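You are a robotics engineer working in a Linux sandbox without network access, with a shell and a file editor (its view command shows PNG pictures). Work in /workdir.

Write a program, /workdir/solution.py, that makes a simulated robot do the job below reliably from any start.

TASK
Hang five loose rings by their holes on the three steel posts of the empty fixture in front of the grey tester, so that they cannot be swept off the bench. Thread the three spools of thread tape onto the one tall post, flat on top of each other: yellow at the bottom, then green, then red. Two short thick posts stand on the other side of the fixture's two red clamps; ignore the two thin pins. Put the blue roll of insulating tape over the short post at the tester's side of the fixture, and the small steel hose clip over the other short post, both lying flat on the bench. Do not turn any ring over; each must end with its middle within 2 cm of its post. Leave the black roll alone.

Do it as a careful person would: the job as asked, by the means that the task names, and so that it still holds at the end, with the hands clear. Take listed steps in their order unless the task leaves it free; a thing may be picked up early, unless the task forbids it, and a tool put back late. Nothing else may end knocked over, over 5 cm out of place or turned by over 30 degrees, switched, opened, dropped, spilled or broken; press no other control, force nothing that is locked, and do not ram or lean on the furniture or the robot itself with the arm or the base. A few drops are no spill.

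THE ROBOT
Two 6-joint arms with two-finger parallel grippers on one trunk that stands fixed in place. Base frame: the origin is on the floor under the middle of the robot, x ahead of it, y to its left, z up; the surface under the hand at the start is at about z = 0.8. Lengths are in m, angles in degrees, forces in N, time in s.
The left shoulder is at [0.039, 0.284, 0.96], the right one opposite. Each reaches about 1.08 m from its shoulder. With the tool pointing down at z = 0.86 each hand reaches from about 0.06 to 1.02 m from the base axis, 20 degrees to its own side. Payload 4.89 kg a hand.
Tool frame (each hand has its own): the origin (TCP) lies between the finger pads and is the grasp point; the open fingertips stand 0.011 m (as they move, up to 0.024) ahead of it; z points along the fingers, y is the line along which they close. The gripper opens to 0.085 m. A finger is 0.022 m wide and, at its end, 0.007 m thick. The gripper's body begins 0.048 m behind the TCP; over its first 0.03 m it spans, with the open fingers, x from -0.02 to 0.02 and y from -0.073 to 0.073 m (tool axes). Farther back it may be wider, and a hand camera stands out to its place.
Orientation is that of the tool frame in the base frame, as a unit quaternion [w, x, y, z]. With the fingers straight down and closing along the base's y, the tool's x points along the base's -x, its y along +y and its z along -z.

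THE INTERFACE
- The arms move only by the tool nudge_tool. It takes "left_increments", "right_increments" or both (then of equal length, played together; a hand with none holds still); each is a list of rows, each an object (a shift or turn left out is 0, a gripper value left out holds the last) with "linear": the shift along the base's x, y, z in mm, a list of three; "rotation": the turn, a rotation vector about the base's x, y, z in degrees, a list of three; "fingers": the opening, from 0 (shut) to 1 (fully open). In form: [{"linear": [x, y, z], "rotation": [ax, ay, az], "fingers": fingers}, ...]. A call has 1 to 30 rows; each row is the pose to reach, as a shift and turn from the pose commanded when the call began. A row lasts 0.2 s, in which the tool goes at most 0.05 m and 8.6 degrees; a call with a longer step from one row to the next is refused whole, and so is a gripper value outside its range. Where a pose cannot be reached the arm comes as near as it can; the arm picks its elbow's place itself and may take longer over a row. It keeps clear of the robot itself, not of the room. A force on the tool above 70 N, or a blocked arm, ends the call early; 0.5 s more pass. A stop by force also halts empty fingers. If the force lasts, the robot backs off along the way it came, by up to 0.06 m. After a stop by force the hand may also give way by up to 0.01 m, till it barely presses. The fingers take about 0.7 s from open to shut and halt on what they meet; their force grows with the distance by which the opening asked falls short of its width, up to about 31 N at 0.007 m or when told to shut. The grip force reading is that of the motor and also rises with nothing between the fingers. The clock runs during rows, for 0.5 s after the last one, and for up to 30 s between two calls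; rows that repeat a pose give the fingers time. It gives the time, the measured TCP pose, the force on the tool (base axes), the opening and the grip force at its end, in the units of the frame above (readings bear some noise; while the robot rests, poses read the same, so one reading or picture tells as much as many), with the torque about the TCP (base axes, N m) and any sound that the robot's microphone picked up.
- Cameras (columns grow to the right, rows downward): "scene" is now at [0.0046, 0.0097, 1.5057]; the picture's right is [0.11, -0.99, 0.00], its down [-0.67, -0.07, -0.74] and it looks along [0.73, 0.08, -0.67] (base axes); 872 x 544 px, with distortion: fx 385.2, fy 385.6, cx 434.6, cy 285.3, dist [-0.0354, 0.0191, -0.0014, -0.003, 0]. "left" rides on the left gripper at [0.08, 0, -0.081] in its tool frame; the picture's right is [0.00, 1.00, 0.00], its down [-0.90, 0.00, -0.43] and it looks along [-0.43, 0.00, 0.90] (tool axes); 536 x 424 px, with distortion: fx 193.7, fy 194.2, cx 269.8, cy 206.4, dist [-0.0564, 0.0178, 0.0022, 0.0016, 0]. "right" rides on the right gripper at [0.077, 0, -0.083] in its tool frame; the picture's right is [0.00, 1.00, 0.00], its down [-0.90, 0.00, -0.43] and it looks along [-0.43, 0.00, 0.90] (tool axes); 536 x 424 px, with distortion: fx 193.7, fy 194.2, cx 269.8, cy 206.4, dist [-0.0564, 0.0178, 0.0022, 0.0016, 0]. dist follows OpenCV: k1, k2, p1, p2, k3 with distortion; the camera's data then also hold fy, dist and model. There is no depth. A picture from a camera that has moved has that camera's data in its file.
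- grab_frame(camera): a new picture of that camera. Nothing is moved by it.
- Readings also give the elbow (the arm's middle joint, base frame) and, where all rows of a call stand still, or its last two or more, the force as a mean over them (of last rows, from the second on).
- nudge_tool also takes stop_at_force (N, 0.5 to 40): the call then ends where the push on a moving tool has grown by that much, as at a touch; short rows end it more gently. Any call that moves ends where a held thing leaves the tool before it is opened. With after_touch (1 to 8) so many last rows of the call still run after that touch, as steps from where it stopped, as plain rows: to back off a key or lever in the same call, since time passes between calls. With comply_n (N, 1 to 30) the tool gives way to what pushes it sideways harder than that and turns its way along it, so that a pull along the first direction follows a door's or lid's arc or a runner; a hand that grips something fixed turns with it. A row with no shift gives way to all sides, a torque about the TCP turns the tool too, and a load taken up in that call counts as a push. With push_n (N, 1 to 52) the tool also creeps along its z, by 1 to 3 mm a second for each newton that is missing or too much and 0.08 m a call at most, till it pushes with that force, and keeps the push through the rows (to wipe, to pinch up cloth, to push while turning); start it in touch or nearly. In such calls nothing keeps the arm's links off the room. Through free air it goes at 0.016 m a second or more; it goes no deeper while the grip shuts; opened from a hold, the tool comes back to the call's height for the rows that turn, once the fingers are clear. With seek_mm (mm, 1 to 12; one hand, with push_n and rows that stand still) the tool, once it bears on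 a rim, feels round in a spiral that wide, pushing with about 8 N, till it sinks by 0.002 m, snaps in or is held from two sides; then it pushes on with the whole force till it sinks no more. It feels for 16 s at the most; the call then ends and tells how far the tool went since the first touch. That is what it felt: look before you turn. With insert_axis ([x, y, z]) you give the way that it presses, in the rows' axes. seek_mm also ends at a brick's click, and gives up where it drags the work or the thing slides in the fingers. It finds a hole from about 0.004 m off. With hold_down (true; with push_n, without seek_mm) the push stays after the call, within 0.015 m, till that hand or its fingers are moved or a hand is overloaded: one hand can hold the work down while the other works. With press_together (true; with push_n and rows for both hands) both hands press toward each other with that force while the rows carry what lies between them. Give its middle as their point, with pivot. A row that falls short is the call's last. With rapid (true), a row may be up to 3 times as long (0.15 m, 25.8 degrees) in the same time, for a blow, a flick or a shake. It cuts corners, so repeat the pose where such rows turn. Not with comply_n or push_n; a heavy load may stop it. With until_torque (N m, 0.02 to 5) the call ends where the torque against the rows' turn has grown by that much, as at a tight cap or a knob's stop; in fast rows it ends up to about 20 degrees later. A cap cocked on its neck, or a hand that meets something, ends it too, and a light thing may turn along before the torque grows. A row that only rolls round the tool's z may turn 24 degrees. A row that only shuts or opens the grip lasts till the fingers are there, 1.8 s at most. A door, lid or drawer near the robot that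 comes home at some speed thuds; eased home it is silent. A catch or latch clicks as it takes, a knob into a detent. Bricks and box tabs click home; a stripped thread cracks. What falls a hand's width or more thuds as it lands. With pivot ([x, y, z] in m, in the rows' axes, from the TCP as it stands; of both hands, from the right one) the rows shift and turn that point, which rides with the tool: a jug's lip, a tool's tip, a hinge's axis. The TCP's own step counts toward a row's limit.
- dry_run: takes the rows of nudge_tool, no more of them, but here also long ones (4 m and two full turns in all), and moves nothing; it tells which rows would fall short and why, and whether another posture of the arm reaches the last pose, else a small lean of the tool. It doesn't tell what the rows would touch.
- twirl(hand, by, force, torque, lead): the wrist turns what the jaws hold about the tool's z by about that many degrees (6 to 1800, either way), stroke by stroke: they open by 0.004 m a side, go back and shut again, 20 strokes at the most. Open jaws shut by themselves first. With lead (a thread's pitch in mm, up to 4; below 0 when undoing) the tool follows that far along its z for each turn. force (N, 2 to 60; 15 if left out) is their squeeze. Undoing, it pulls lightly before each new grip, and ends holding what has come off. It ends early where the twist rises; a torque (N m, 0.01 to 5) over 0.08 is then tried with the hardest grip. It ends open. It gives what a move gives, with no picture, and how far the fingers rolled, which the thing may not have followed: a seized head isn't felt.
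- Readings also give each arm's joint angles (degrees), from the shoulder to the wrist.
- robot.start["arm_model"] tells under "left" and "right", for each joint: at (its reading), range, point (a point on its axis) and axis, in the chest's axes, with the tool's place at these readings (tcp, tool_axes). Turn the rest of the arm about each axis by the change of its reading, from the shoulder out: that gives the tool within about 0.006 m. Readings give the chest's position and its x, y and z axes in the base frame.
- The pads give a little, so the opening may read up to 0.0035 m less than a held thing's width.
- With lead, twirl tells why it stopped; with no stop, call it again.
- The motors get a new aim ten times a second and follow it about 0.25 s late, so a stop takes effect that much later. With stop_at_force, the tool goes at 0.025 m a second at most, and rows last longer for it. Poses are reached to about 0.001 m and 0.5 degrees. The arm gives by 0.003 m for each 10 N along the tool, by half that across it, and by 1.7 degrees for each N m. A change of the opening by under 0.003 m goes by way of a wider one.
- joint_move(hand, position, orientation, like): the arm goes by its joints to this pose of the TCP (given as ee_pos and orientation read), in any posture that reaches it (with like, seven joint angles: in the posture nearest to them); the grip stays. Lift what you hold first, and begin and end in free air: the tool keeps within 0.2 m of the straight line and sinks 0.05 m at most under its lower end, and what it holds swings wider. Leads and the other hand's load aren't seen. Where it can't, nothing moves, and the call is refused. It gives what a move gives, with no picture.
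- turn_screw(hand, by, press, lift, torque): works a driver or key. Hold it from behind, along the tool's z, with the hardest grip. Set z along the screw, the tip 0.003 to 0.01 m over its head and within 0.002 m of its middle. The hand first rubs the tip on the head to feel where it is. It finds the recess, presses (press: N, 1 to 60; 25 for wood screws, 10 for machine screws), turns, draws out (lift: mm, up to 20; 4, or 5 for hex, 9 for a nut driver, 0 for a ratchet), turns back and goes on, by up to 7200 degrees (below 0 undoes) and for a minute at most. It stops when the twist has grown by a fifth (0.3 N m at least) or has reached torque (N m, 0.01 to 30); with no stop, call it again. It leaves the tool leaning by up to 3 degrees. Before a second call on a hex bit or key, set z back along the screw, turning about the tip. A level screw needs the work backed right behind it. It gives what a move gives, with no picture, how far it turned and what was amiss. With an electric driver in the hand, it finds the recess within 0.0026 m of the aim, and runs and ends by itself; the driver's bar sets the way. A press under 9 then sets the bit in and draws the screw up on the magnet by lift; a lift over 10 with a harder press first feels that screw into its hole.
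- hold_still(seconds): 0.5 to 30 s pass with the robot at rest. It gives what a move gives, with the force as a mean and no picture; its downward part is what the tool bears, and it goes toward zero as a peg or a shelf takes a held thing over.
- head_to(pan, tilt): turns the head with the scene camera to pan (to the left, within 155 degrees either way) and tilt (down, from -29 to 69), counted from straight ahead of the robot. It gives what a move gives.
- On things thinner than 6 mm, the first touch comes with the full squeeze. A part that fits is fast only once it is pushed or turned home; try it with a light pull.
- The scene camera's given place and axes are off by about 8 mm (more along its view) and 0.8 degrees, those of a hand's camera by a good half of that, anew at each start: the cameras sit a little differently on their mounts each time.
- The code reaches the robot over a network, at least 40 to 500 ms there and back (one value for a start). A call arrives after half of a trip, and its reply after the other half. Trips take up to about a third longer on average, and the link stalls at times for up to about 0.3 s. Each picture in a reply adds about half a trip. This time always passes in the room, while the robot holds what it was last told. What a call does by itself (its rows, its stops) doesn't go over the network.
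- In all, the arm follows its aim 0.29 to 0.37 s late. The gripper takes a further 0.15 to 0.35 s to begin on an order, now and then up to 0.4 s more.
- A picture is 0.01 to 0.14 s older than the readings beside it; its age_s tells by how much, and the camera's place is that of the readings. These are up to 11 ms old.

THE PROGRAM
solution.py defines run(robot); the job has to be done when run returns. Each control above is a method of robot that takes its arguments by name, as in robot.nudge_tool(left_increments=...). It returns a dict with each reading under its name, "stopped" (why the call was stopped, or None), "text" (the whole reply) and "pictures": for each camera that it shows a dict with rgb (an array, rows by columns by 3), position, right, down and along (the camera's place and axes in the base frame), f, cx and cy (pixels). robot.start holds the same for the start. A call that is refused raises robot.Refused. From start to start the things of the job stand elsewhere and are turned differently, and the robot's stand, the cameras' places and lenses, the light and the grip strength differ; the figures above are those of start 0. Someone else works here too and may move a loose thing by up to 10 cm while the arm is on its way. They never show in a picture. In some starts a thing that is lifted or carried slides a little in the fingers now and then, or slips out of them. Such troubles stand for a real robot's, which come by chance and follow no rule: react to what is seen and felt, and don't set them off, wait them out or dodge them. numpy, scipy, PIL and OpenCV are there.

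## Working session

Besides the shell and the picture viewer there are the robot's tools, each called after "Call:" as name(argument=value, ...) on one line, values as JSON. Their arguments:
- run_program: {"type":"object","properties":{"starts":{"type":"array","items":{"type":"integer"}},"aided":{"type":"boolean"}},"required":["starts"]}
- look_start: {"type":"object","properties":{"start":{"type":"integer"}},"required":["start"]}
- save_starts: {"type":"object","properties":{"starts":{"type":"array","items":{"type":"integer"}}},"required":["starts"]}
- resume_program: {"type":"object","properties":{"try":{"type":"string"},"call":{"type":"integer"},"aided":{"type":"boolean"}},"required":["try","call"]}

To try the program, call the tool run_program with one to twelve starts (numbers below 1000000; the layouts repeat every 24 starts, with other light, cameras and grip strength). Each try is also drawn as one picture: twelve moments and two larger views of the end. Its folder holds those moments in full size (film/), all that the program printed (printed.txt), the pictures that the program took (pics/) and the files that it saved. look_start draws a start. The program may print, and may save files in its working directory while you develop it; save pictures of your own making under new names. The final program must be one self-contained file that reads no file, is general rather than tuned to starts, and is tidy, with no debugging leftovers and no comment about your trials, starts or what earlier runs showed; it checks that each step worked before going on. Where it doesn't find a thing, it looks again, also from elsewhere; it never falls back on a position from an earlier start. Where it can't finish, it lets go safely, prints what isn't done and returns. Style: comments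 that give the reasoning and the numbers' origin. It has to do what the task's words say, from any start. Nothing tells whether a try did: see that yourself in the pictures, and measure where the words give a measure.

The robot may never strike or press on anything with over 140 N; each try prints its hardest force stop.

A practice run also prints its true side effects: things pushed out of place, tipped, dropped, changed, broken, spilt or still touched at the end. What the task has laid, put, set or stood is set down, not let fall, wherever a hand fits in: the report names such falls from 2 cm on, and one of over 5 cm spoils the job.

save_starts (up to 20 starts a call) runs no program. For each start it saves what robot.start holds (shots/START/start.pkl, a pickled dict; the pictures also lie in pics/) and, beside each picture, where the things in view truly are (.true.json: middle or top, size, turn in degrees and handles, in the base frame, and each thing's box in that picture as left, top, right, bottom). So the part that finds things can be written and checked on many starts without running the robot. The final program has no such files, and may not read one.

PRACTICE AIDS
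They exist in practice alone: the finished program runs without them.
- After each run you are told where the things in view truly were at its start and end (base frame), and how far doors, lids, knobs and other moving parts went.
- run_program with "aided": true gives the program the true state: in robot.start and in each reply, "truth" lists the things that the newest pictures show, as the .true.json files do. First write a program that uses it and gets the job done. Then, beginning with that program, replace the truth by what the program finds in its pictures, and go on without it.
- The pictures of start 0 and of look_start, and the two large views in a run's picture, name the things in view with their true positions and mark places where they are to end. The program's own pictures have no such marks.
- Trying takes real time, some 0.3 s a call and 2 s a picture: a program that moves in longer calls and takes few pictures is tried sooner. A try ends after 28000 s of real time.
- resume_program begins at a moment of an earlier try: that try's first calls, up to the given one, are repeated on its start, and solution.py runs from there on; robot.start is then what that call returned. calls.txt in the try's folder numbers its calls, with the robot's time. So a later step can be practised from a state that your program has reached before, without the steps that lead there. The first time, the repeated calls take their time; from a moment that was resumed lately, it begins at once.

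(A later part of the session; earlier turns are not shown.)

Call:
run_program(starts=[39,40,41,66,43,44,45,46,95,58,76,48])

```text
start 39: the program ran to its end; ended at 638 s after 190 calls; force stops 0; side effects: none; picture: runs/012_start39/film.png
truly, at the start (base frame, m): hose clip middle [0.586, 0.025, 0.804], turned 140.0 degrees; blue bench top top [0.86, 0.07, 0.8], turned -90.0 degrees; insulating tape middle [0.494, -0.087, 0.809], turned 23.0 degrees; thread tape spool middle [0.437, 0.217, 0.807], turned 64.0 degrees; thread tape spool middle [0.394, 0.112, 0.807], turned -92.0 degrees; thread tape spool middle [0.58, 0.165, 0.807], turned -114.0 degrees; bypass pump middle [0.665, 0.405, 0.847], turned -90.0 degrees; loose bypass pump outlet elbow middle [0.603, 0.321, 0.851], turned to 0.0 degrees (shut 0.0, open -90.0); loose bypass pump inlet elbow middle [0.727, 0.321, 0.851], turned to 0.0 degrees (shut 0.0, open -90.0); red pump lead middle [0.739, 0.482, 0.806]; test front clamp lever middle [0.645, 0.05, 0.851], turned to 42.0 degrees (shut 0.0, open 42.0); loose bypass pump connector middle [0.773, 0.358, 0.807], turned -86.0 degrees; black pump lead middle [0.742, 0.488, 0.806]; pressure switch pump middle [0.664, -0.341, 0.847], turned -90.0 degrees; insulating tape middle [0.52, 0.347, 0.809], turned -90.0 degrees; test front clamp arm middle [0.687, 0.05, 0.845], turned to 80.0 degrees (shut 0.0, open 80.0)
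truly, at the end (base frame, m): hose clip middle [0.713, -0.003, 0.804], turned 160.0 degrees; blue bench top top [0.86, 0.07, 0.8], turned -90.0 degrees; insulating tape middle [0.804, -0.002, 0.809], turned 52.0 degrees; thread tape spool middle [0.741, 0.148, 0.807], turned 69.0 degrees; thread tape spool middle [0.739, 0.147, 0.822], turned -91.0 degrees; thread tape spool middle [0.739, 0.147, 0.837], turned -124.0 degrees; red pump lead middle [0.427, 0.671, 0.806]; black pump lead middle [0.433, 0.675, 0.806]; long brass hose barb middle [0.596, -0.443, 0.851], turned 90.0 degrees; loose switch pump outlet elbow middle [0.603, -0.414, 0.851], turned to 0.0 degrees (shut 0.0, open -90.0); bay five pump connector middle [0.54, 0.649, 0.807], turned -13.0 degrees; insulating tape middle [0.52, 0.347, 0.809], turned -90.0 degrees; bay five front clamp lever middle [0.36, 0.811, 0.857], turned to -0.0 degrees (shut 0.0, open 42.0); loose bypass pump outlet elbow middle [0.603, 0.321, 0.851], turned to 0.0 degrees (shut 0.0, open -90.0); bay five front clamp arm middle [0.388, 0.811, 0.824], turned to 0.0 degrees (shut 0.0, open 80.0); pressure switch pump middle [0.442, 0.842, 0.847], turned 90.0 degrees
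truly, parts that move: loose bypass pump outlet elbow turns from 0 (shut) to -90 (open) degrees: 0 at the start, 0 to 0 on the way, 0 at the end; loose bypass pump inlet elbow turns from 0 (shut) to -90 (open) degrees: 0 at the start, 0 to 0 on the way, 0 at the end; test front clamp lever turns from 0 (shut) to 42 (open) degrees: 42 at the start, 42 to 42 on the way, 42 at the end; test front clamp arm turns from 0 (shut) to 80 (open) degrees: 80 at the start, 80 to 80 on the way, 80 at the end; loose switch pump outlet elbow turns from 0 (shut) to -90 (open) degrees: 0 at the start, 0 to 0 on the way, 0 at the end; test rear clamp arm turns from 0 (shut) to 80 (open) degrees: 80 at the start, 80 to 80 on the way, 80 at the end; test rear clamp lever turns from 0 (shut) to 42 (open) degrees: 42 at the start, 42 to 42 on the way, 42 at the end; pump run switch turns from -18 (shut) to 18 (open) degrees: -18 at the start, -18 to -18 on the way, -18 at the end
All five rings hang on their posts.

start 40: the program ran to its end; ended at 712 s after 215 calls; force stops 0; side effects: none; picture: runs/012_start40/film.png
truly, at the start (base frame, m): hose clip middle [0.791, -0.114, 0.804], turned -93.0 degrees; blue bench top top [0.91, 0.12, 0.8], turned -90.0 degrees; insulating tape middle [0.587, -0.14, 0.809], turned -85.0 degrees; thread tape spool middle [0.519, 0.093, 0.807], turned -89.0 degrees; thread tape spool middle [0.499, -0.034, 0.807], turned -51.0 degrees; thread tape spool middle [0.694, 0.036, 0.807], turned -24.0 degrees; loose bypass pump outlet elbow middle [0.653, 0.371, 0.851], turned to 0.0 degrees (shut 0.0, open -90.0); loose switch pump outlet elbow middle [0.653, -0.364, 0.851], turned to 0.0 degrees (shut 0.0, open -90.0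); long brass hose barb middle [0.646, -0.393, 0.851], turned 90.0 degrees; insulating tape middle [0.57, 0.206, 0.809], turned -90.0 degrees; pressure switch pump middle [0.714, -0.291, 0.847], turned -90.0 degrees; loose switch pump inlet elbow middle [0.777, -0.364, 0.851], turned to 0.0 degrees (shut 0.0, open -90.0); long brass hose barb middle [0.784, -0.393, 0.851], turned 90.0 degrees; loose bypass pump inlet elbow middle [0.777, 0.371, 0.851], turned to 0.0 degrees (shut 0.0, open -90.0); test front clamp lever middle [0.695, 0.1, 0.851], turned to 42.0 degrees (shut 0.0, open 42.0); bypass pump middle [0.715, 0.455, 0.847], turned -90.0 degrees
truly, at the end (base frame, m): hose clip middle [0.767, 0.044, 0.804], turned -100.0 degrees; blue bench top top [0.91, 0.12, 0.8], turned -90.0 degrees; insulating tape middle [0.853, 0.048, 0.809], turned -57.0 degrees; thread tape spool middle [0.789, 0.198, 0.807], turned -83.0 degrees; thread tape spool middle [0.79, 0.197, 0.822], turned -43.0 degrees; thread tape spool middle [0.79, 0.198, 0.837], turned -33.0 degrees; red pump lead middle [0.477, 0.721, 0.806]; black pump lead middle [0.483, 0.725, 0.806]; long brass hose barb middle [0.646, -0.393, 0.851], turned 90.0 degrees; loose bypass pump outlet elbow middle [0.653, 0.371, 0.851], turned to 0.0 degrees (shut 0.0, open -90.0); loose switch pump outlet elbow middle [0.653, -0.364, 0.851], turned to 0.0 degrees (shut 0.0, open -90.0); bay five pump connector middle [0.59, 0.699, 0.807], turned -13.0 degrees
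truly, parts that move: loose bypass pump outlet elbow turns from 0 (shut) to -90 (open) degrees: 0 at the start, 0 to 0 on the way, 0 at the end; loose switch pump outlet elbow turns from 0 (shut) to -90 (open) degrees: 0 at the start, 0 to 0 on the way, 0 at the end; loose switch pump inlet elbow turns from 0 (shut) to -90 (open) degrees: 0 at the start, 0 to 0 on the way, 0 at the end; loose bypass pump inlet elbow turns from 0 (shut) to -90 (open) degrees: 0 at the start, 0 to 0 on the way, 0 at the end; test front clamp lever turns from 0 (shut) to 42 (open) degrees: 42 at the start, 42 to 42 on the way, 42 at the end; test front clamp arm turns from 0 (shut) to 80 (open) degrees: 80 at the start, 80 to 80 on the way, 80 at the end; test rear clamp arm turns from 0 (shut) to 80 (open) degrees: 80 at the start, 80 to 80 on the way, 80 at the end; test rear clamp lever turns from 0 (shut) to 42 (open) degrees: 42 at the start, 42 to 42 on the way, 42 at the end
Trouble: the green spool left the fingers.
Trouble: the red spool left the fingers.
Trouble: the blue roll left the fingers.
All five rings hang on their posts.

start 41: the program ran to its end; ended at 605 s after 178 calls; force stops 0; side effects: none; picture: runs/012_start41/film.png
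truly, at the start (base frame, m): hose clip middle [0.762, -0.062, 0.804], turned -22.0 degrees; blue bench top top [0.96, 0.07, 0.8], turned -90.0 degrees; insulating tape middle [0.641, -0.182, 0.809], turned 167.0 degrees; thread tape spool middle [0.494, 0.095, 0.807], turned -125.0 degrees; thread tape spool middle [0.614, -0.076, 0.807], turned 109.0 degrees; thread tape spool middle [0.69, -0.007, 0.807], turned -90.0 degrees; loose switch pump outlet elbow middle [0.703, -0.414, 0.851], turned to 0.0 degrees (shut 0.0, open -90.0); pressure switch pump middle [0.764, -0.341, 0.847], turned -90.0 degrees; long brass hose barb middle [0.696, -0.443, 0.851], turned 90.0 degrees; insulating tape middle [0.62, 0.153, 0.809], turned -90.0 degrees; loose switch pump inlet elbow middle [0.827, -0.414, 0.851], turned to 0.0 degrees (shut 0.0, open -90.0); loose bypass pump outlet elbow middle [0.703, 0.321, 0.851], turned to 0.0 degrees (shut 0.0, open -90.0); red pump lead middle [0.839, -0.253, 0.806]; black pump lead middle [0.842, -0.247, 0.806]; long brass hose barb middle [0.834, -0.443, 0.851], turned 90.0 degrees; loose switch pump connector middle [0.873, -0.377, 0.807], turned -86.0 degrees
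truly, at the end (base frame, m): hose clip middle [0.818, -0.005, 0.804], turned -90.0 degrees; blue bench top top [0.96, 0.07, 0.8], turned -90.0 degrees; insulating tape middle [0.903, -0.003, 0.809], turned -173.0 degrees; thread tape spool middle [0.84, 0.147, 0.807], turned -124.0 degrees; thread tape spool middle [0.84, 0.148, 0.822], turned 109.0 degrees; thread tape spool middle [0.84, 0.148, 0.837], turned -90.0 degrees; red pump lead middle [0.527, 0.671, 0.806]; black pump lead middle [0.533, 0.675, 0.806]; bay five front clamp lever middle [0.46, 0.811, 0.857], turned to -0.0 degrees (shut 0.0, open 42.0); bay five front clamp arm middle [0.488, 0.811, 0.824], turned to 0.0 degrees (shut 0.0, open 80.0); long brass hose barb middle [0.696, -0.443, 0.851], turned 90.0 degrees; bay five pump connector middle [0.64, 0.649, 0.807], turned -13.0 degrees; loose switch pump outlet elbow middle [0.703, -0.414, 0.851], turned to 0.0 degrees (shut 0.0, open -90.0)
truly, parts that move: loose switch pump outlet elbow turns from 0 (shut) to -90 (open) degrees: 0 at the start, 0 to 0 on the way, 0 at the end; loose switch pump inlet elbow turns from 0 (shut) to -90 (open) degrees: 0 at the start, 0 to 0 on the way, 0 at the end; loose bypass pump outlet elbow turns from 0 (shut) to -90 (open) degrees: 0 at the start, 0 to 0 on the way, 0 at the end; test front clamp lever turns from 0 (shut) to 42 (open) degrees: 42 at the start, 42 to 42 on the way, 42 at the end; test front clamp arm turns from 0 (shut) to 80 (open) degrees: 80 at the start, 80 to 80 on the way, 80 at the end; loose bypass pump inlet elbow turns from 0 (shut) to -90 (open) degrees: 0 at the start, 0 to 0 on the way, 0 at the end; test rear clamp arm turns from 0 (shut) to 80 (open) degrees: 80 at the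 start, 80 to 80 on the way, 80 at the end; test rear clamp lever turns from 0 (shut) to 42 (open) degrees: 42 at the start, 42 to 42 on the way, 42 at the end
All five rings hang on their posts.

start 66: the program ran to its end; ended at 639 s after 210 calls; force stops 0; side effects: none; picture: runs/012_start66/film.png
truly, at the start (base frame, m): hose clip middle [0.617, -0.128, 0.804], turned -8.0 degrees; blue bench top top [0.91, 0.02, 0.8], turned -90.0 degrees; insulating tape middle [0.545, -0.139, 0.809], turned 112.0 degrees; thread tape spool middle [0.507, 0.143, 0.807], turned 24.0 degrees; thread tape spool middle [0.496, -0.021, 0.807], turned -97.0 degrees; thread tape spool middle [0.624, 0.046, 0.807], turned -13.0 degrees; loose bypass pump outlet elbow middle [0.653, 0.271, 0.851], turned to 0.0 degrees (shut 0.0, open -90.0); insulating tape middle [0.57, 0.268, 0.809], turned -90.0 degrees; test front clamp lever middle [0.695, 0.0, 0.851], turned to 42.0 degrees (shut 0.0, open 42.0); pressure switch pump middle [0.714, -0.391, 0.847], turned -90.0 degrees; test front clamp arm middle [0.737, 0.0, 0.845], turned to 80.0 degrees (shut 0.0, open 80.0); loose bypass pump inlet elbow middle [0.777, 0.271, 0.851], turned to 0.0 degrees (shut 0.0, open -90.0); loose switch pump outlet elbow middle [0.653, -0.464, 0.851], turned to 0.0 degrees (shut 0.0, open -90.0); bypass pump middle [0.715, 0.355, 0.847], turned -90.0 degrees; long brass hose barb middle [0.646, -0.493, 0.851], turned 90.0 degrees; red pump lead middle [0.789, -0.303, 0.806]
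truly, at the end (base frame, m): hose clip middle [0.766, -0.056, 0.804], turned -91.0 degrees; blue bench top top [0.91, 0.02, 0.8], turned -90.0 degrees; insulating tape middle [0.853, -0.053, 0.809], turned 119.0 degrees; thread tape spool middle [0.789, 0.097, 0.807], turned 24.0 degrees; thread tape spool middle [0.79, 0.097, 0.822], turned -97.0 degrees; thread tape spool middle [0.79, 0.096, 0.837], turned -20.0 degrees; red pump lead middle [0.477, 0.621, 0.806]; black pump lead middle [0.483, 0.625, 0.806]; bay five front clamp lever middle [0.41, 0.761, 0.857], turned to -0.0 degrees (shut 0.0, open 42.0); bay five front clamp arm middle [0.438, 0.761, 0.824], turned to 0.0 degrees (shut 0.0, open 80.0); long brass hose barb middle [0.646, -0.493, 0.851], turned 90.0 degrees; bay five pump connector middle [0.59, 0.599, 0.807], turned -13.0 degrees; pressure switch pump middle [0.492, 0.792, 0.847], turned 90.0 degrees; loose switch pump outlet elbow middle [0.653, -0.464, 0.851], turned to 0.0 degrees (shut 0.0, open -90.0); bay five rear clamp lever middle [0.574, 0.761, 0.857], turned to -0.0 degrees (shut 0.0, open 42.0); bay five rear clamp arm middle [0.547, 0.761, 0.824], turned to 0.0 degrees (shut 0.0, open 80.0)
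truly, parts that move: loose bypass pump outlet elbow turns from 0 (shut) to -90 (open) degrees: 0 at the start, 0 to 0 on the way, 0 at the end; test front clamp lever turns from 0 (shut) to 42 (open) degrees: 42 at the start, 42 to 42 on the way, 42 at the end; test front clamp arm turns from 0 (shut) to 80 (open) degrees: 80 at the start, 80 to 80 on the way, 80 at the end; loose bypass pump inlet elbow turns from 0 (shut) to -90 (open) degrees: 0 at the start, 0 to 0 on the way, 0 at the end; loose switch pump outlet elbow turns from 0 (shut) to -90 (open) degrees: 0 at the start, 0 to 0 on the way, 0 at the end; test rear clamp arm turns from 0 (shut) to 80 (open) degrees: 80 at the start, 80 to 80 on the way, 80 at the end; test rear clamp lever turns from 0 (shut) to 42 (open) degrees: 42 at the start, 42 to 42 on the way, 42 at the end; voltage dial turns from 0 (shut) to 240 (open) degrees: 0 at the start, 0 to 0 on the way, 0 at the end
Trouble: the blue roll left the fingers.
All five rings hang on their posts.

start 43: the program ran to its end; ended at 697 s after 186 calls; force stops 0; side effects: none; picture: runs/012_start43/film.png
truly, at the start (base frame, m): hose clip middle [0.611, -0.008, 0.804], turned -49.0 degrees; blue bench top top [0.91, 0.02, 0.8], turned -90.0 degrees; insulating tape middle [0.516, -0.163, 0.809], turned -90.0 degrees; thread tape spool middle [0.381, 0.104, 0.807], turned 180.0 degrees; thread tape spool middle [0.38, -0.042, 0.807], turned -101.0 degrees; thread tape spool middle [0.545, 0.0, 0.807], turned -90.0 degrees; loose bypass pump outlet elbow middle [0.653, 0.271, 0.851], turned to 0.0 degrees (shut 0.0, open -90.0); loose bypass pump inlet elbow middle [0.777, 0.271, 0.851], turned to 0.0 degrees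 (shut 0.0, open -90.0); bypass pump middle [0.715, 0.355, 0.847], turned -90.0 degrees; insulating tape middle [0.475, 0.16, 0.809], turned -90.0 degrees; test front clamp lever middle [0.695, 0.0, 0.851], turned to 42.0 degrees (shut 0.0, open 42.0); test front clamp arm middle [0.737, 0.0, 0.845], turned to 80.0 degrees (shut 0.0, open 80.0); loose bypass pump connector middle [0.823, 0.308, 0.807], turned -86.0 degrees; pressure switch pump middle [0.714, -0.391, 0.847], turned -90.0 degrees; loose switch pump outlet elbow middle [0.653, -0.464, 0.851], turned to 0.0 degrees (shut 0.0, open -90.0); red pump lead middle [0.789, 0.432, 0.806]
truly, at the end (base frame, m): hose clip middle [0.767, -0.056, 0.804], turned -99.0 degrees; blue bench top top [0.91, 0.02, 0.8], turned -90.0 degrees; insulating tape middle [0.853, -0.053, 0.809], turned -60.0 degrees; thread tape spool middle [0.789, 0.098, 0.807], turned 169.0 degrees; thread tape spool middle [0.79, 0.098, 0.822], turned -101.0 degrees; thread tape spool middle [0.789, 0.098, 0.837], turned -91.0 degrees; red pump lead middle [0.477, 0.621, 0.806]; black pump lead middle [0.483, 0.625, 0.806]; bay five front clamp lever middle [0.41, 0.761, 0.857], turned to -0.0 degrees (shut 0.0, open 42.0); bay five front clamp arm middle [0.438, 0.761, 0.824], turned to 0.0 degrees (shut 0.0, open 80.0); long brass hose barb middle [0.646, -0.493, 0.851], turned 90.0 degrees; bay five pump connector middle [0.59, 0.599, 0.807], turned -13.0 degrees; loose switch pump outlet elbow middle [0.653, -0.464, 0.851], turned to 0.0 degrees (shut 0.0, open -90.0); pressure switch pump middle [0.492, 0.792, 0.847], turned 90.0 degrees; bay five rear clamp lever middle [0.574, 0.761, 0.857], turned to -0.0 degrees (shut 0.0, open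 42.0); bay five rear clamp arm middle [0.547, 0.761, 0.824], turned to 0.0 degrees (shut 0.0, open 80.0)
truly, parts that move: loose bypass pump outlet elbow turns from 0 (shut) to -90 (open) degrees: 0 at the start, 0 to 0 on the way, 0 at the end; loose bypass pump inlet elbow turns from 0 (shut) to -90 (open) degrees: 0 at the start, 0 to 0 on the way, 0 at the end; test front clamp lever turns from 0 (shut) to 42 (open) degrees: 42 at the start, 42 to 42 on the way, 42 at the end; test front clamp arm turns from 0 (shut) to 80 (open) degrees: 80 at the start, 80 to 80 on the way, 80 at the end; loose switch pump outlet elbow turns from 0 (shut) to -90 (open) degrees: 0 at the start, 0 to 0 on the way, 0 at the end; test rear clamp arm turns from 0 (shut) to 80 (open) degrees: 80 at the start, 80 to 80 on the way, 80 at the end; test rear clamp lever turns from 0 (shut) to 42 (open) degrees: 42 at the start, 42 to 42 on the way, 42 at the end; voltage dial turns from 0 (shut) to 240 (open) degrees: 0 at the start, 0 to 0 on the way, 0 at the end
All five rings hang on their posts.

start 44: the program ran to its end; ended at 824 s after 212 calls; force stops 0; side effects: none; picture: runs/012_start44/film.png
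truly, at the start (base frame, m): hose clip middle [0.602, -0.16, 0.804], turned -71.0 degrees; blue bench top top [0.86, 0.02, 0.8], turned -90.0 degrees; insulating tape middle [0.413, -0.238, 0.809], turned 163.0 degrees; thread tape spool middle [0.423, 0.032, 0.807], turned -157.0 degrees; thread tape spool middle [0.347, -0.112, 0.807], turned 18.0 degrees; thread tape spool middle [0.498, 0.0, 0.807], turned -90.0 degrees; loose bypass pump outlet elbow middle [0.603, 0.271, 0.851], turned to 0.0 degrees (shut 0.0, open -90.0); loose bypass pump inlet elbow middle [0.727, 0.271, 0.851], turned to 0.0 degrees (shut 0.0, open -90.0); test front clamp lever middle [0.645, 0.0, 0.851], turned to 42.0 degrees (shut 0.0, open 42.0); test front clamp arm middle [0.687, 0.0, 0.845], turned to 80.0 degrees (shut 0.0, open 80.0); bypass pump middle [0.665, 0.355, 0.847], turned -90.0 degrees; loose bypass pump connector middle [0.773, 0.308, 0.807], turned -86.0 degrees; test rear clamp arm middle [0.833, 0.0, 0.845], turned to 80.0 degrees (shut 0.0, open 80.0); insulating tape middle [0.428, 0.16, 0.809], turned -90.0 degrees; test rear clamp lever middle [0.875, 0.0, 0.851], turned to 42.0 degrees (shut 0.0, open 42.0); pressure switch pump middle [0.664, -0.391, 0.847], turned -90.0 degrees
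truly, at the end (base frame, m): hose clip middle [0.695, -0.059, 0.804], turned -86.0 degrees; blue bench top top [0.86, 0.02, 0.8], turned -90.0 degrees; insulating tape middle [0.804, -0.052, 0.809], turned -165.0 degrees; thread tape spool middle [0.739, 0.097, 0.807], turned -157.0 degrees; thread tape spool middle [0.739, 0.096, 0.822], turned 18.0 degrees; thread tape spool middle [0.739, 0.097, 0.837], turned -89.0 degrees; red pump lead middle [0.427, 0.621, 0.806]; black pump lead middle [0.433, 0.625, 0.806]; long brass hose barb middle [0.596, -0.493, 0.851], turned 90.0 degrees; loose switch pump outlet elbow middle [0.603, -0.464, 0.851], turned to 0.0 degrees (shut 0.0, open -90.0); bay five pump connector middle [0.54, 0.599, 0.807], turned -13.0 degrees; pressure switch pump middle [0.442, 0.792, 0.847], turned 90.0 degrees; bay five rear clamp lever middle [0.524, 0.761, 0.857], turned to -0.0 degrees (shut 0.0, open 42.0); bay five rear clamp arm middle [0.497, 0.761, 0.824], turned to 0.0 degrees (shut 0.0, open 80.0); red switch wire middle [0.5, 0.792, 0.829]; pressure switch pump middle [0.664, -0.391, 0.847], turned -90.0 degrees
truly, parts that move: loose bypass pump outlet elbow turns from 0 (shut) to -90 (open) degrees: 0 at the start, 0 to 0 on the way, 0 at the end; loose bypass pump inlet elbow turns from 0 (shut) to -90 (open) degrees: 0 at the start, 0 to 0 on the way, 0 at the end; test front clamp lever turns from 0 (shut) to 42 (open) degrees: 42 at the start, 42 to 42 on the way, 42 at the end; test front clamp arm turns from 0 (shut) to 80 (open) degrees: 80 at the start, 80 to 80 on the way, 80 at the end; test rear clamp arm turns from 0 (shut) to 80 (open) degrees: 80 at the start, 80 to 80 on the way, 80 at the end; test rear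 clamp lever turns from 0 (shut) to 42 (open) degrees: 42 at the start, 42 to 42 on the way, 42 at the end; voltage dial turns from 0 (shut) to 240 (open) degrees: 0 at the start, 0 to 0 on the way, 0 at the end; loose switch pump outlet elbow turns from 0 (shut) to -90 (open) degrees: 0 at the start, 0 to 0 on the way, 0 at the end
Trouble: the hose clip left the fingers.
Trouble: no hand can get at the hose clip.
Trouble: no hand can get at the hose clip.
Trouble: no hand can get at the hose clip.
Trouble: no hand can get at the hose clip.
Trouble: no hand can get at the hose clip.
Trouble: no hand can get at the hose clip.
Trouble: no hand can get at the hose clip.
Trouble: no hand can get at the hose clip.
Trouble: no hand can get at the hose clip.
Trouble: no hand can get at the hose clip.
Trouble: no hand can get at the hose clip.
Trouble: no hand can get at the hose clip.
Trouble: no hand can get at the hose clip.
Trouble: no hand can get at the hose clip.
Trouble: no hand can get at the hose clip.
Trouble: no hand can get at the hose clip.
Trouble: no hand can get at the hose clip.
Trouble: no hand can get at the hose clip.
Trouble: no hand can get at the hose clip.
Not hung: hose clip.

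start 45: the program ran to its end; ended at 623 s after 187 calls; force stops 0; side effects: none; picture: runs/012_start45/film.png
truly, at the start (base frame, m): hose clip middle [0.617, -0.178, 0.804], turned -79.0 degrees; blue bench top top [0.86, 0.07, 0.8], turned -90.0 degrees; insulating tape middle [0.452, -0.235, 0.809], turned -62.0 degrees; thread tape spool middle [0.403, 0.07, 0.807], turned 29.0 degrees; thread tape spool middle [0.463, -0.082, 0.807], turned 40.0 degrees; thread tape spool middle [0.587, -0.045, 0.807], turned 100.0 degrees; loose bypass pump outlet elbow middle [0.603, 0.321, 0.851], turned to 0.0 degrees (shut 0.0, open -90.0); insulating tape middle [0.52, 0.143, 0.809], turned -90.0 degrees; pressure switch pump middle [0.664, -0.341, 0.847], turned -90.0 degrees; test front clamp lever middle [0.645, 0.05, 0.851], turned to 42.0 degrees (shut 0.0, open 42.0); loose switch pump outlet elbow middle [0.603, -0.414, 0.851], turned to 0.0 degrees (shut 0.0, open -90.0); long brass hose barb middle [0.596, -0.443, 0.851], turned 90.0 degrees; test front clamp arm middle [0.687, 0.05, 0.845], turned to 80.0 degrees (shut 0.0, open 80.0); loose bypass pump inlet elbow middle [0.727, 0.321, 0.851], turned to 0.0 degrees (shut 0.0, open -90.0); bypass pump middle [0.665, 0.405, 0.847], turned -90.0 degrees; red pump lead middle [0.739, -0.253, 0.806]
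truly, at the end (base frame, m): hose clip middle [0.717, -0.006, 0.804], turned -100.0 degrees; blue bench top top [0.86, 0.07, 0.8], turned -90.0 degrees; insulating tape middle [0.803, -0.002, 0.809], turned -33.0 degrees; thread tape spool middle [0.74, 0.148, 0.807], turned 29.0 degrees; thread tape spool middle [0.739, 0.147, 0.822], turned 40.0 degrees; thread tape spool middle [0.739, 0.148, 0.837], turned 102.0 degrees; red pump lead middle [0.427, 0.671, 0.806]; black pump lead middle [0.433, 0.675, 0.806]; long brass hose barb middle [0.596, -0.443, 0.851], turned 90.0 degrees; loose switch pump outlet elbow middle [0.603, -0.414, 0.851], turned to 0.0 degrees (shut 0.0, open -90.0); bay five pump connector middle [0.54, 0.649, 0.807], turned -13.0 degrees; loose bypass pump outlet elbow middle [0.603, 0.321, 0.851], turned to 0.0 degrees (shut 0.0, open -90.0); pressure switch pump middle [0.442, 0.842, 0.847], turned 90.0 degrees; bay five rear clamp lever middle [0.524, 0.811, 0.857], turned to -0.0 degrees (shut 0.0, open 42.0); bypass pump middle [0.665, 0.405, 0.847], turned -90.0 degrees; bay five rear clamp arm middle [0.497, 0.811, 0.824], turned to 0.0 degrees (shut 0.0, open 80.0)
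truly, parts that move: loose bypass pump outlet elbow turns from 0 (shut) to -90 (open) degrees: 0 at the start, 0 to 0 on the way, 0 at the end; test front clamp lever turns from 0 (shut) to 42 (open) degrees: 42 at the start, 42 to 42 on the way, 42 at the end; loose switch pump outlet elbow turns from 0 (shut) to -90 (open) degrees: 0 at the start, 0 to 0 on the way, 0 at the end; test front clamp arm turns from 0 (shut) to 80 (open) degrees: 80 at the start, 80 to 80 on the way, 80 at the end; loose bypass pump inlet elbow turns from 0 (shut) to -90 (open) degrees: 0 at the start, 0 to 0 on the way, 0 at the end; test rear clamp arm turns from 0 (shut) to 80 (open) degrees: 80 at the start, 80 to 80 on the way, 80 at the end; test rear clamp lever turns from 0 (shut) to 42 (open) degrees: 42 at the start, 42 to 42 on the way, 42 at the end; vacuum gauge needle turns from -122 (shut) to 122 (open) degrees: -120 at the start, -120 to -120 on the way, -120 at the end
All five rings hang on their posts.

start 46: the program ran to its end; ended at 683 s after 182 calls; force stops 0; side effects: none; picture: runs/012_start46/film.png
truly, at the start (base frame, m): hose clip middle [0.637, -0.17, 0.804], turned -122.0 degrees; blue bench top top [0.91, 0.07, 0.8], turned -90.0 degrees; insulating tape middle [0.499, -0.193, 0.809], turned 130.0 degrees; thread tape spool middle [0.437, 0.036, 0.807], turned -25.0 degrees; thread tape spool middle [0.433, -0.068, 0.807], turned 1.0 degrees; thread tape spool middle [0.628, 0.0, 0.807], turned 133.0 degrees; loose bypass pump outlet elbow middle [0.653, 0.321, 0.851], turned to 0.0 degrees (shut 0.0, open -90.0); insulating tape middle [0.57, 0.136, 0.809], turned -90.0 degrees; pressure switch pump middle [0.714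, -0.341, 0.847], turned -90.0 degrees; loose switch pump outlet elbow middle [0.653, -0.414, 0.851], turned to 0.0 degrees (shut 0.0, open -90.0); long brass hose barb middle [0.646, -0.443, 0.851], turned 90.0 degrees; test front clamp lever middle [0.695, 0.05, 0.851], turned to 42.0 degrees (shut 0.0, open 42.0); loose bypass pump inlet elbow middle [0.777, 0.321, 0.851], turned to 0.0 degrees (shut 0.0, open -90.0); bypass pump middle [0.715, 0.405, 0.847], turned -90.0 degrees; test front clamp arm middle [0.737, 0.05, 0.845], turned to 80.0 degrees (shut 0.0, open 80.0); red pump lead middle [0.789, -0.253, 0.806]
truly, at the end (base frame, m): hose clip middle [0.767, -0.006, 0.804], turned -100.0 degrees; blue bench top top [0.91, 0.07, 0.8], turned -90.0 degrees; insulating tape middle [0.853, -0.003, 0.809], turned 161.0 degrees; thread tape spool middle [0.789, 0.148, 0.807], turned -26.0 degrees; thread tape spool middle [0.789, 0.147, 0.822], turned 2.0 degrees; thread tape spool middle [0.789, 0.147, 0.837], turned 135.0 degrees; red pump lead middle [0.477, 0.671, 0.806]; black pump lead middle [0.483, 0.675, 0.806]; bay five front clamp lever middle [0.41, 0.811, 0.857], turned to -0.0 degrees (shut 0.0, open 42.0); long brass hose barb middle [0.646, -0.443, 0.851], turned 90.0 degrees; bay five pump connector middle [0.59, 0.649, 0.807], turned -13.0 degrees; loose switch pump outlet elbow middle [0.653, -0.414, 0.851], turned to 0.0 degrees (shut 0.0, open -90.0); bay five front clamp arm middle [0.438, 0.811, 0.824], turned to 0.0 degrees (shut 0.0, open 80.0); pressure switch pump middle [0.492, 0.842, 0.847], turned 90.0 degrees; loose bypass pump outlet elbow middle [0.653, 0.321, 0.851], turned to 0.0 degrees (shut 0.0, open -90.0); bay five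 rear clamp lever middle [0.574, 0.811, 0.857], turned to -0.0 degrees (shut 0.0, open 42.0)
truly, parts that move: loose bypass pump outlet elbow turns from 0 (shut) to -90 (open) degrees: 0 at the start, 0 to 0 on the way, 0 at the end; loose switch pump outlet elbow turns from 0 (shut) to -90 (open) degrees: 0 at the start, 0 to 0 on the way, 0 at the end; test front clamp lever turns from 0 (shut) to 42 (open) degrees: 42 at the start, 42 to 42 on the way, 42 at the end; loose bypass pump inlet elbow turns from 0 (shut) to -90 (open) degrees: 0 at the start, 0 to 0 on the way, 0 at the end; test front clamp arm turns from 0 (shut) to 80 (open) degrees: 80 at the start, 80 to 80 on the way, 80 at the end; test rear clamp arm turns from 0 (shut) to 80 (open) degrees: 80 at the start, 80 to 80 on the way, 80 at the end; test rear clamp lever turns from 0 (shut) to 42 (open) degrees: 42 at the start, 42 to 42 on the way, 42 at the end; pump run switch turns from -18 (shut) to 18 (open) degrees: -18 at the start, -18 to -18 on the way, -18 at the end
All five rings hang on their posts.

start 95: the program ran to its end; ended at 776 s after 221 calls; force stops 0; side effects: none; picture: runs/012_start95/film.png
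truly, at the start (base frame, m): hose clip middle [0.692, -0.202, 0.804], turned -91.0 degrees; blue bench top top [0.91, 0.07, 0.8], turned -90.0 degrees; insulating tape middle [0.568, -0.288, 0.809], turned 15.0 degrees; thread tape spool middle [0.509, -0.017, 0.807], turned 139.0 degrees; thread tape spool middle [0.454, -0.149, 0.807], turned 8.0 degrees; thread tape spool middle [0.64, -0.048, 0.807], turned -90.0 degrees; insulating tape middle [0.57, 0.112, 0.809], turned -90.0 degrees; test front clamp lever middle [0.695, 0.05, 0.851], turned to 42.0 degrees (shut 0.0, open 42.0); loose bypass pump outlet elbow middle [0.653, 0.321, 0.851], turned to 0.0 degrees (shut 0.0, open -90.0); loose switch pump outlet elbow middle [0.653, -0.414, 0.851], turned to 0.0 degrees (shut 0.0, open -90.0); test front clamp arm middle [0.737, 0.05, 0.845], turned to 80.0 degrees (shut 0.0, open 80.0); pressure switch pump middle [0.714, -0.341, 0.847], turned -90.0 degrees; long brass hose barb middle [0.646, -0.443, 0.851], turned 90.0 degrees; loose switch pump inlet elbow middle [0.777, -0.414, 0.851], turned to 0.0 degrees (shut 0.0, open -90.0); loose bypass pump inlet elbow middle [0.777, 0.321, 0.851], turned to 0.0 degrees (shut 0.0, open -90.0); long brass hose barb middle [0.784, -0.443, 0.851], turned 90.0 degrees
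truly, at the end (base frame, m): hose clip middle [0.767, -0.006, 0.804], turned -101.0 degrees; blue bench top top [0.91, 0.07, 0.8], turned -90.0 degrees; insulating tape middle [0.854, -0.003, 0.809], turned 45.0 degrees; thread tape spool middle [0.789, 0.147, 0.807], turned 139.0 degrees; thread tape spool middle [0.789, 0.147, 0.822], turned 2.0 degrees; thread tape spool middle [0.789, 0.149, 0.837], turned -92.0 degrees; red pump lead middle [0.477, 0.671, 0.806]; black pump lead middle [0.483, 0.675, 0.806]; bay five front clamp lever middle [0.41, 0.811, 0.857], turned to -0.0 degrees (shut 0.0, open 42.0); long brass hose barb middle [0.646, -0.443, 0.851], turned 90.0 degrees; bay five pump connector middle [0.59, 0.649, 0.807], turned -13.0 degrees; loose switch pump outlet elbow middle [0.653, -0.414, 0.851], turned to 0.0 degrees (shut 0.0, open -90.0); pressure switch pump middle [0.492, 0.842, 0.847], turned 90.0 degrees; loose bypass pump outlet elbow middle [0.653, 0.321, 0.851], turned to 0.0 degrees (shut 0.0, open -90.0); bay five rear clamp lever middle [0.574, 0.811, 0.857], turned to -0.0 degrees (shut 0.0, open 42.0)
truly, parts that move: test front clamp lever turns from 0 (shut) to 42 (open) degrees: 42 at the start, 42 to 42 on the way, 42 at the end; loose bypass pump outlet elbow turns from 0 (shut) to -90 (open) degrees: 0 at the start, 0 to 0 on the way, 0 at the end; loose switch pump outlet elbow turns from 0 (shut) to -90 (open) degrees: 0 at the start, 0 to 0 on the way, 0 at the end; test front clamp arm turns from 0 (shut) to 80 (open) degrees: 80 at the start, 80 to 80 on the way, 80 at the end; loose switch pump inlet elbow turns from 0 (shut) to -90 (open) degrees: 0 at the start, 0 to 0 on the way, 0 at the end; loose bypass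 pump inlet elbow turns from 0 (shut) to -90 (open) degrees: 0 at the start, 0 to 0 on the way, 0 at the end; test rear clamp arm turns from 0 (shut) to 80 (open) degrees: 80 at the start, 80 to 80 on the way, 80 at the end; test rear clamp lever turns from 0 (shut) to 42 (open) degrees: 42 at the start, 42 to 42 on the way, 42 at the end
Trouble: the red spool is no longer between the fingers.
Trouble: no hand can get at the hose clip.
All five rings hang on their posts.

start 58: the program ran to its end; ended at 667 s after 197 calls; force stops 0; side effects: none; picture: runs/012_start58/film.png
truly, at the start (base frame, m): hose clip middle [0.563, -0.122, 0.804], turned -90.0 degrees; blue bench top top [0.96, 0.02, 0.8], turned -90.0 degrees; insulating tape middle [0.502, -0.269, 0.809], turned 148.0 degrees; thread tape spool middle [0.478, 0.031, 0.807], turned 172.0 degrees; thread tape spool middle [0.442, -0.056, 0.807], turned 77.0 degrees; thread tape spool middle [0.552, 0.0, 0.807], turned -90.0 degrees; insulating tape middle [0.482, 0.16, 0.809], turned -90.0 degrees; loose bypass pump outlet elbow middle [0.703, 0.271, 0.851], turned to 0.0 degrees (shut 0.0, open -90.0); test front clamp lever middle [0.745, 0.0, 0.851], turned to 42.0 degrees (shut 0.0, open 42.0); pressure switch pump middle [0.764, -0.391, 0.847], turned -90.0 degrees; loose switch pump outlet elbow middle [0.703, -0.464, 0.851], turned to 0.0 degrees (shut 0.0, open -90.0); long brass hose barb middle [0.696, -0.493, 0.851], turned 90.0 degrees; test front clamp arm middle [0.787, 0.0, 0.845], turned to 80.0 degrees (shut 0.0, open 80.0); red pump lead middle [0.839, -0.303, 0.806]; black pump lead middle [0.842, -0.297, 0.806]; loose bypass pump inlet elbow middle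 [0.827, 0.271, 0.851], turned to 0.0 degrees (shut 0.0, open -90.0)
truly, at the end (base frame, m): hose clip middle [0.817, -0.055, 0.804], turned -99.0 degrees; blue bench top top [0.96, 0.02, 0.8], turned -90.0 degrees; insulating tape middle [0.903, -0.053, 0.809], turned 178.0 degrees; thread tape spool middle [0.839, 0.098, 0.807], turned 172.0 degrees; thread tape spool middle [0.84, 0.098, 0.822], turned 77.0 degrees; thread tape spool middle [0.84, 0.098, 0.837], turned -89.0 degrees; red pump lead middle [0.527, 0.621, 0.806]; bay five front clamp lever middle [0.46, 0.761, 0.857], turned to -0.0 degrees (shut 0.0, open 42.0); black pump lead middle [0.533, 0.625, 0.806]; bay five front clamp arm middle [0.488, 0.761, 0.824], turned to 0.0 degrees (shut 0.0, open 80.0); pressure switch pump middle [0.542, 0.792, 0.847], turned 90.0 degrees; bay five pump connector middle [0.64, 0.599, 0.807], turned -13.0 degrees; long brass hose barb middle [0.696, -0.493, 0.851], turned 90.0 degrees; loose switch pump outlet elbow middle [0.703, -0.464, 0.851], turned to 0.0 degrees (shut 0.0, open -90.0); bay five rear clamp lever middle [0.624, 0.761, 0.857], turned to -0.0 degrees (shut 0.0, open 42.0); bay five rear clamp arm middle [0.597, 0.761, 0.824], turned to 0.0 degrees (shut 0.0, open 80.0)
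truly, parts that move: loose bypass pump outlet elbow turns from 0 (shut) to -90 (open) degrees: 0 at the start, 0 to 0 on the way, 0 at the end; test front clamp lever turns from 0 (shut) to 42 (open) degrees: 42 at the start, 42 to 42 on the way, 42 at the end; loose switch pump outlet elbow turns from 0 (shut) to -90 (open) degrees: 0 at the start, 0 to 0 on the way, 0 at the end; test front clamp arm turns from 0 (shut) to 80 (open) degrees: 80 at the start, 80 to 80 on the way, 80 at the end; loose bypass pump inlet elbow turns from 0 (shut) to -90 (open) degrees: 0 at the start, 0 to 0 on the way, 0 at the end; test rear clamp arm turns from 0 (shut) to 80 (open) degrees: 80 at the start, 80 to 80 on the way, 80 at the end; test rear clamp lever turns from 0 (shut) to 42 (open) degrees: 42 at the start, 42 to 42 on the way, 42 at the end; voltage dial turns from 0 (shut) to 240 (open) degrees: 0 at the start, 0 to 0 on the way, 0 at the end
Trouble: the green spool is no longer between the fingers.
All five rings hang on their posts.

start 76: the program ran to its end; ended at 615 s after 180 calls; force stops 0; side effects: none; picture: runs/012_start76/film.png
truly, at the start (base frame, m): hose clip middle [0.615, 0.021, 0.804], turned -102.0 degrees; blue bench top top [0.86, 0.12, 0.8], turned -90.0 degrees; insulating tape middle [0.437, 0.005, 0.809], turned 148.0 degrees; thread tape spool middle [0.512, 0.18, 0.807], turned -152.0 degrees; thread tape spool middle [0.544, 0.05, 0.807], turned -90.0 degrees; thread tape spool middle [0.634, 0.1, 0.807], turned -90.0 degrees; loose bypass pump outlet elbow middle [0.603, 0.371, 0.851], turned to 0.0 degrees (shut 0.0, open -90.0); loose bypass pump inlet elbow middle [0.727, 0.371, 0.851], turned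 to 0.0 degrees (shut 0.0, open -90.0); bypass pump middle [0.665, 0.455, 0.847], turned -90.0 degrees; insulating tape middle [0.564, 0.26, 0.809], turned -90.0 degrees; loose bypass pump connector middle [0.773, 0.408, 0.807], turned -86.0 degrees; pressure switch pump middle [0.664, -0.291, 0.847], turned -90.0 degrees; red pump lead middle [0.739, 0.532, 0.806]; black pump lead middle [0.742, 0.538, 0.806]; test front clamp lever middle [0.645, 0.1, 0.851], turned to 42.0 degrees (shut 0.0, open 42.0); test front clamp arm middle [0.687, 0.1, 0.845], turned to 80.0 degrees (shut 0.0, open 80.0)
truly, at the end (base frame, m): hose clip middle [0.717, 0.044, 0.804], turned -100.0 degrees; blue bench top top [0.86, 0.12, 0.8], turned -90.0 degrees; insulating tape middle [0.804, 0.047, 0.809], turned 178.0 degrees; thread tape spool middle [0.738, 0.197, 0.807], turned -152.0 degrees; thread tape spool middle [0.74, 0.196, 0.822], turned -89.0 degrees; thread tape spool middle [0.741, 0.197, 0.837], turned -89.0 degrees; red pump lead middle [0.427, 0.721, 0.806]; black pump lead middle [0.433, 0.725, 0.806]; long brass hose barb middle [0.596, -0.393, 0.851], turned 90.0 degrees; loose bypass pump outlet elbow middle [0.603, 0.371, 0.851], turned to 0.0 degrees (shut 0.0, open -90.0); loose switch pump outlet elbow middle [0.603, -0.364, 0.851], turned to 0.0 degrees (shut 0.0, open -90.0); bay five pump connector middle [0.54, 0.699, 0.807], turned -13.0 degrees; bypass pump middle [0.665, 0.455, 0.847], turned -90.0 degrees
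truly, parts that move: loose bypass pump outlet elbow turns from 0 (shut) to -90 (open) degrees: 0 at the start, 0 to 0 on the way, 0 at the end; loose bypass pump inlet elbow turns from 0 (shut) to -90 (open) degrees: 0 at the start, 0 to 0 on the way, 0 at the end; test front clamp lever turns from 0 (shut) to 42 (open) degrees: 42 at the start, 42 to 42 on the way, 42 at the end; test front clamp arm turns from 0 (shut) to 80 (open) degrees: 80 at the start, 80 to 80 on the way, 80 at the end; loose switch pump outlet elbow turns from 0 (shut) to -90 (open) degrees: 0 at the start, 0 to 0 on the way, 0 at the end; test rear clamp arm turns from 0 (shut) to 80 (open) degrees: 80 at the start, 80 to 80 on the way, 80 at the end; test rear clamp lever turns from 0 (shut) to 42 (open) degrees: 42 at the start, 42 to 42 on the way, 42 at the end; pump run switch turns from -18 (shut) to 18 (open) degrees: -18 at the start, -18 to -18 on the way, -18 at the end
All five rings hang on their posts.

start 48: the program ran to its end; ended at 671 s after 204 calls; force stops 0; side effects: none; picture: runs/012_start48/film.png
truly, at the start (base frame, m): hose clip middle [0.695, -0.126, 0.804], turned 37.0 degrees; blue bench top top [0.96, 0.07, 0.8], turned -90.0 degrees; insulating tape middle [0.521, -0.113, 0.809], turned 59.0 degrees; thread tape spool middle [0.634, 0.164, 0.807], turned 113.0 degrees; thread tape spool middle [0.701, -0.034, 0.807], turned -154.0 degrees; thread tape spool middle [0.717, 0.077, 0.807], turned 125.0 degrees; insulating tape middle [0.62, 0.243, 0.809], turned -90.0 degrees; pressure switch pump middle [0.764, -0.341, 0.847], turned -90.0 degrees; loose bypass pump outlet elbow middle [0.703, 0.321, 0.851], turned to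 0.0 degrees (shut 0.0, open -90.0); loose switch pump outlet elbow middle [0.703, -0.414, 0.851], turned to 0.0 degrees (shut 0.0, open -90.0); red pump lead middle [0.839, -0.253, 0.806]; black pump lead middle [0.842, -0.247, 0.806]; long brass hose barb middle [0.696, -0.443, 0.851], turned 90.0 degrees; test front clamp lever middle [0.745, 0.05, 0.851], turned to 42.0 degrees (shut 0.0, open 42.0); loose switch pump inlet elbow middle [0.827, -0.414, 0.851], turned to 0.0 degrees (shut 0.0, open -90.0); test front clamp arm middle [0.787, 0.05, 0.845], turned to 80.0 degrees (shut 0.0, open 80.0)
truly, at the end (base frame, m): hose clip middle [0.817, -0.005, 0.804], turned -100.0 degrees; blue bench top top [0.96, 0.07, 0.8], turned -90.0 degrees; insulating tape middle [0.904, -0.003, 0.809], turned 54.0 degrees; thread tape spool middle [0.84, 0.147, 0.807], turned 114.0 degrees; thread tape spool middle [0.839, 0.148, 0.822], turned -153.0 degrees; thread tape spool middle [0.84, 0.148, 0.837], turned 133.0 degrees; red pump lead middle [0.527, 0.671, 0.806]; black pump lead middle [0.533, 0.675, 0.806]; bay five front clamp lever middle [0.46, 0.811, 0.857], turned to -0.0 degrees (shut 0.0, open 42.0); bay five front clamp arm middle [0.488, 0.811, 0.824], turned to 0.0 degrees (shut 0.0, open 80.0); long brass hose barb middle [0.696, -0.443, 0.851], turned 90.0 degrees; bay five pump connector middle [0.64, 0.649, 0.807], turned -13.0 degrees; loose switch pump outlet elbow middle [0.703, -0.414, 0.851], turned to 0.0 degrees (shut 0.0, open -90.0)
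truly, parts that move: loose bypass pump outlet elbow turns from 0 (shut) to -90 (open) degrees: 0 at the start, 0 to 0 on the way, 0 at the end; loose switch pump outlet elbow turns from 0 (shut) to -90 (open) degrees: 0 at the start, 0 to 0 on the way, 0 at the end; test front clamp lever turns from 0 (shut) to 42 (open) degrees: 42 at the start, 42 to 42 on the way, 42 at the end; loose switch pump inlet elbow turns from 0 (shut) to -90 (open) degrees: 0 at the start, 0 to 0 on the way, 0 at the end; test front clamp arm turns from 0 (shut) to 80 (open) degrees: 80 at the start, 80 to 80 on the way, 80 at the end; loose bypass pump inlet elbow turns from 0 (shut) to -90 (open) degrees: 0 at the start, 0 to 0 on the way, 0 at the end; test rear clamp arm turns from 0 (shut) to 80 (open) degrees: 80 at the start, 80 to 80 on the way, 80 at the end; test rear clamp lever turns from 0 (shut) to 42 (open) degrees: 42 at the start, 42 to 42 on the way, 42 at the end
Trouble: the blue roll left the fingers.
All five rings hang on their posts.
```

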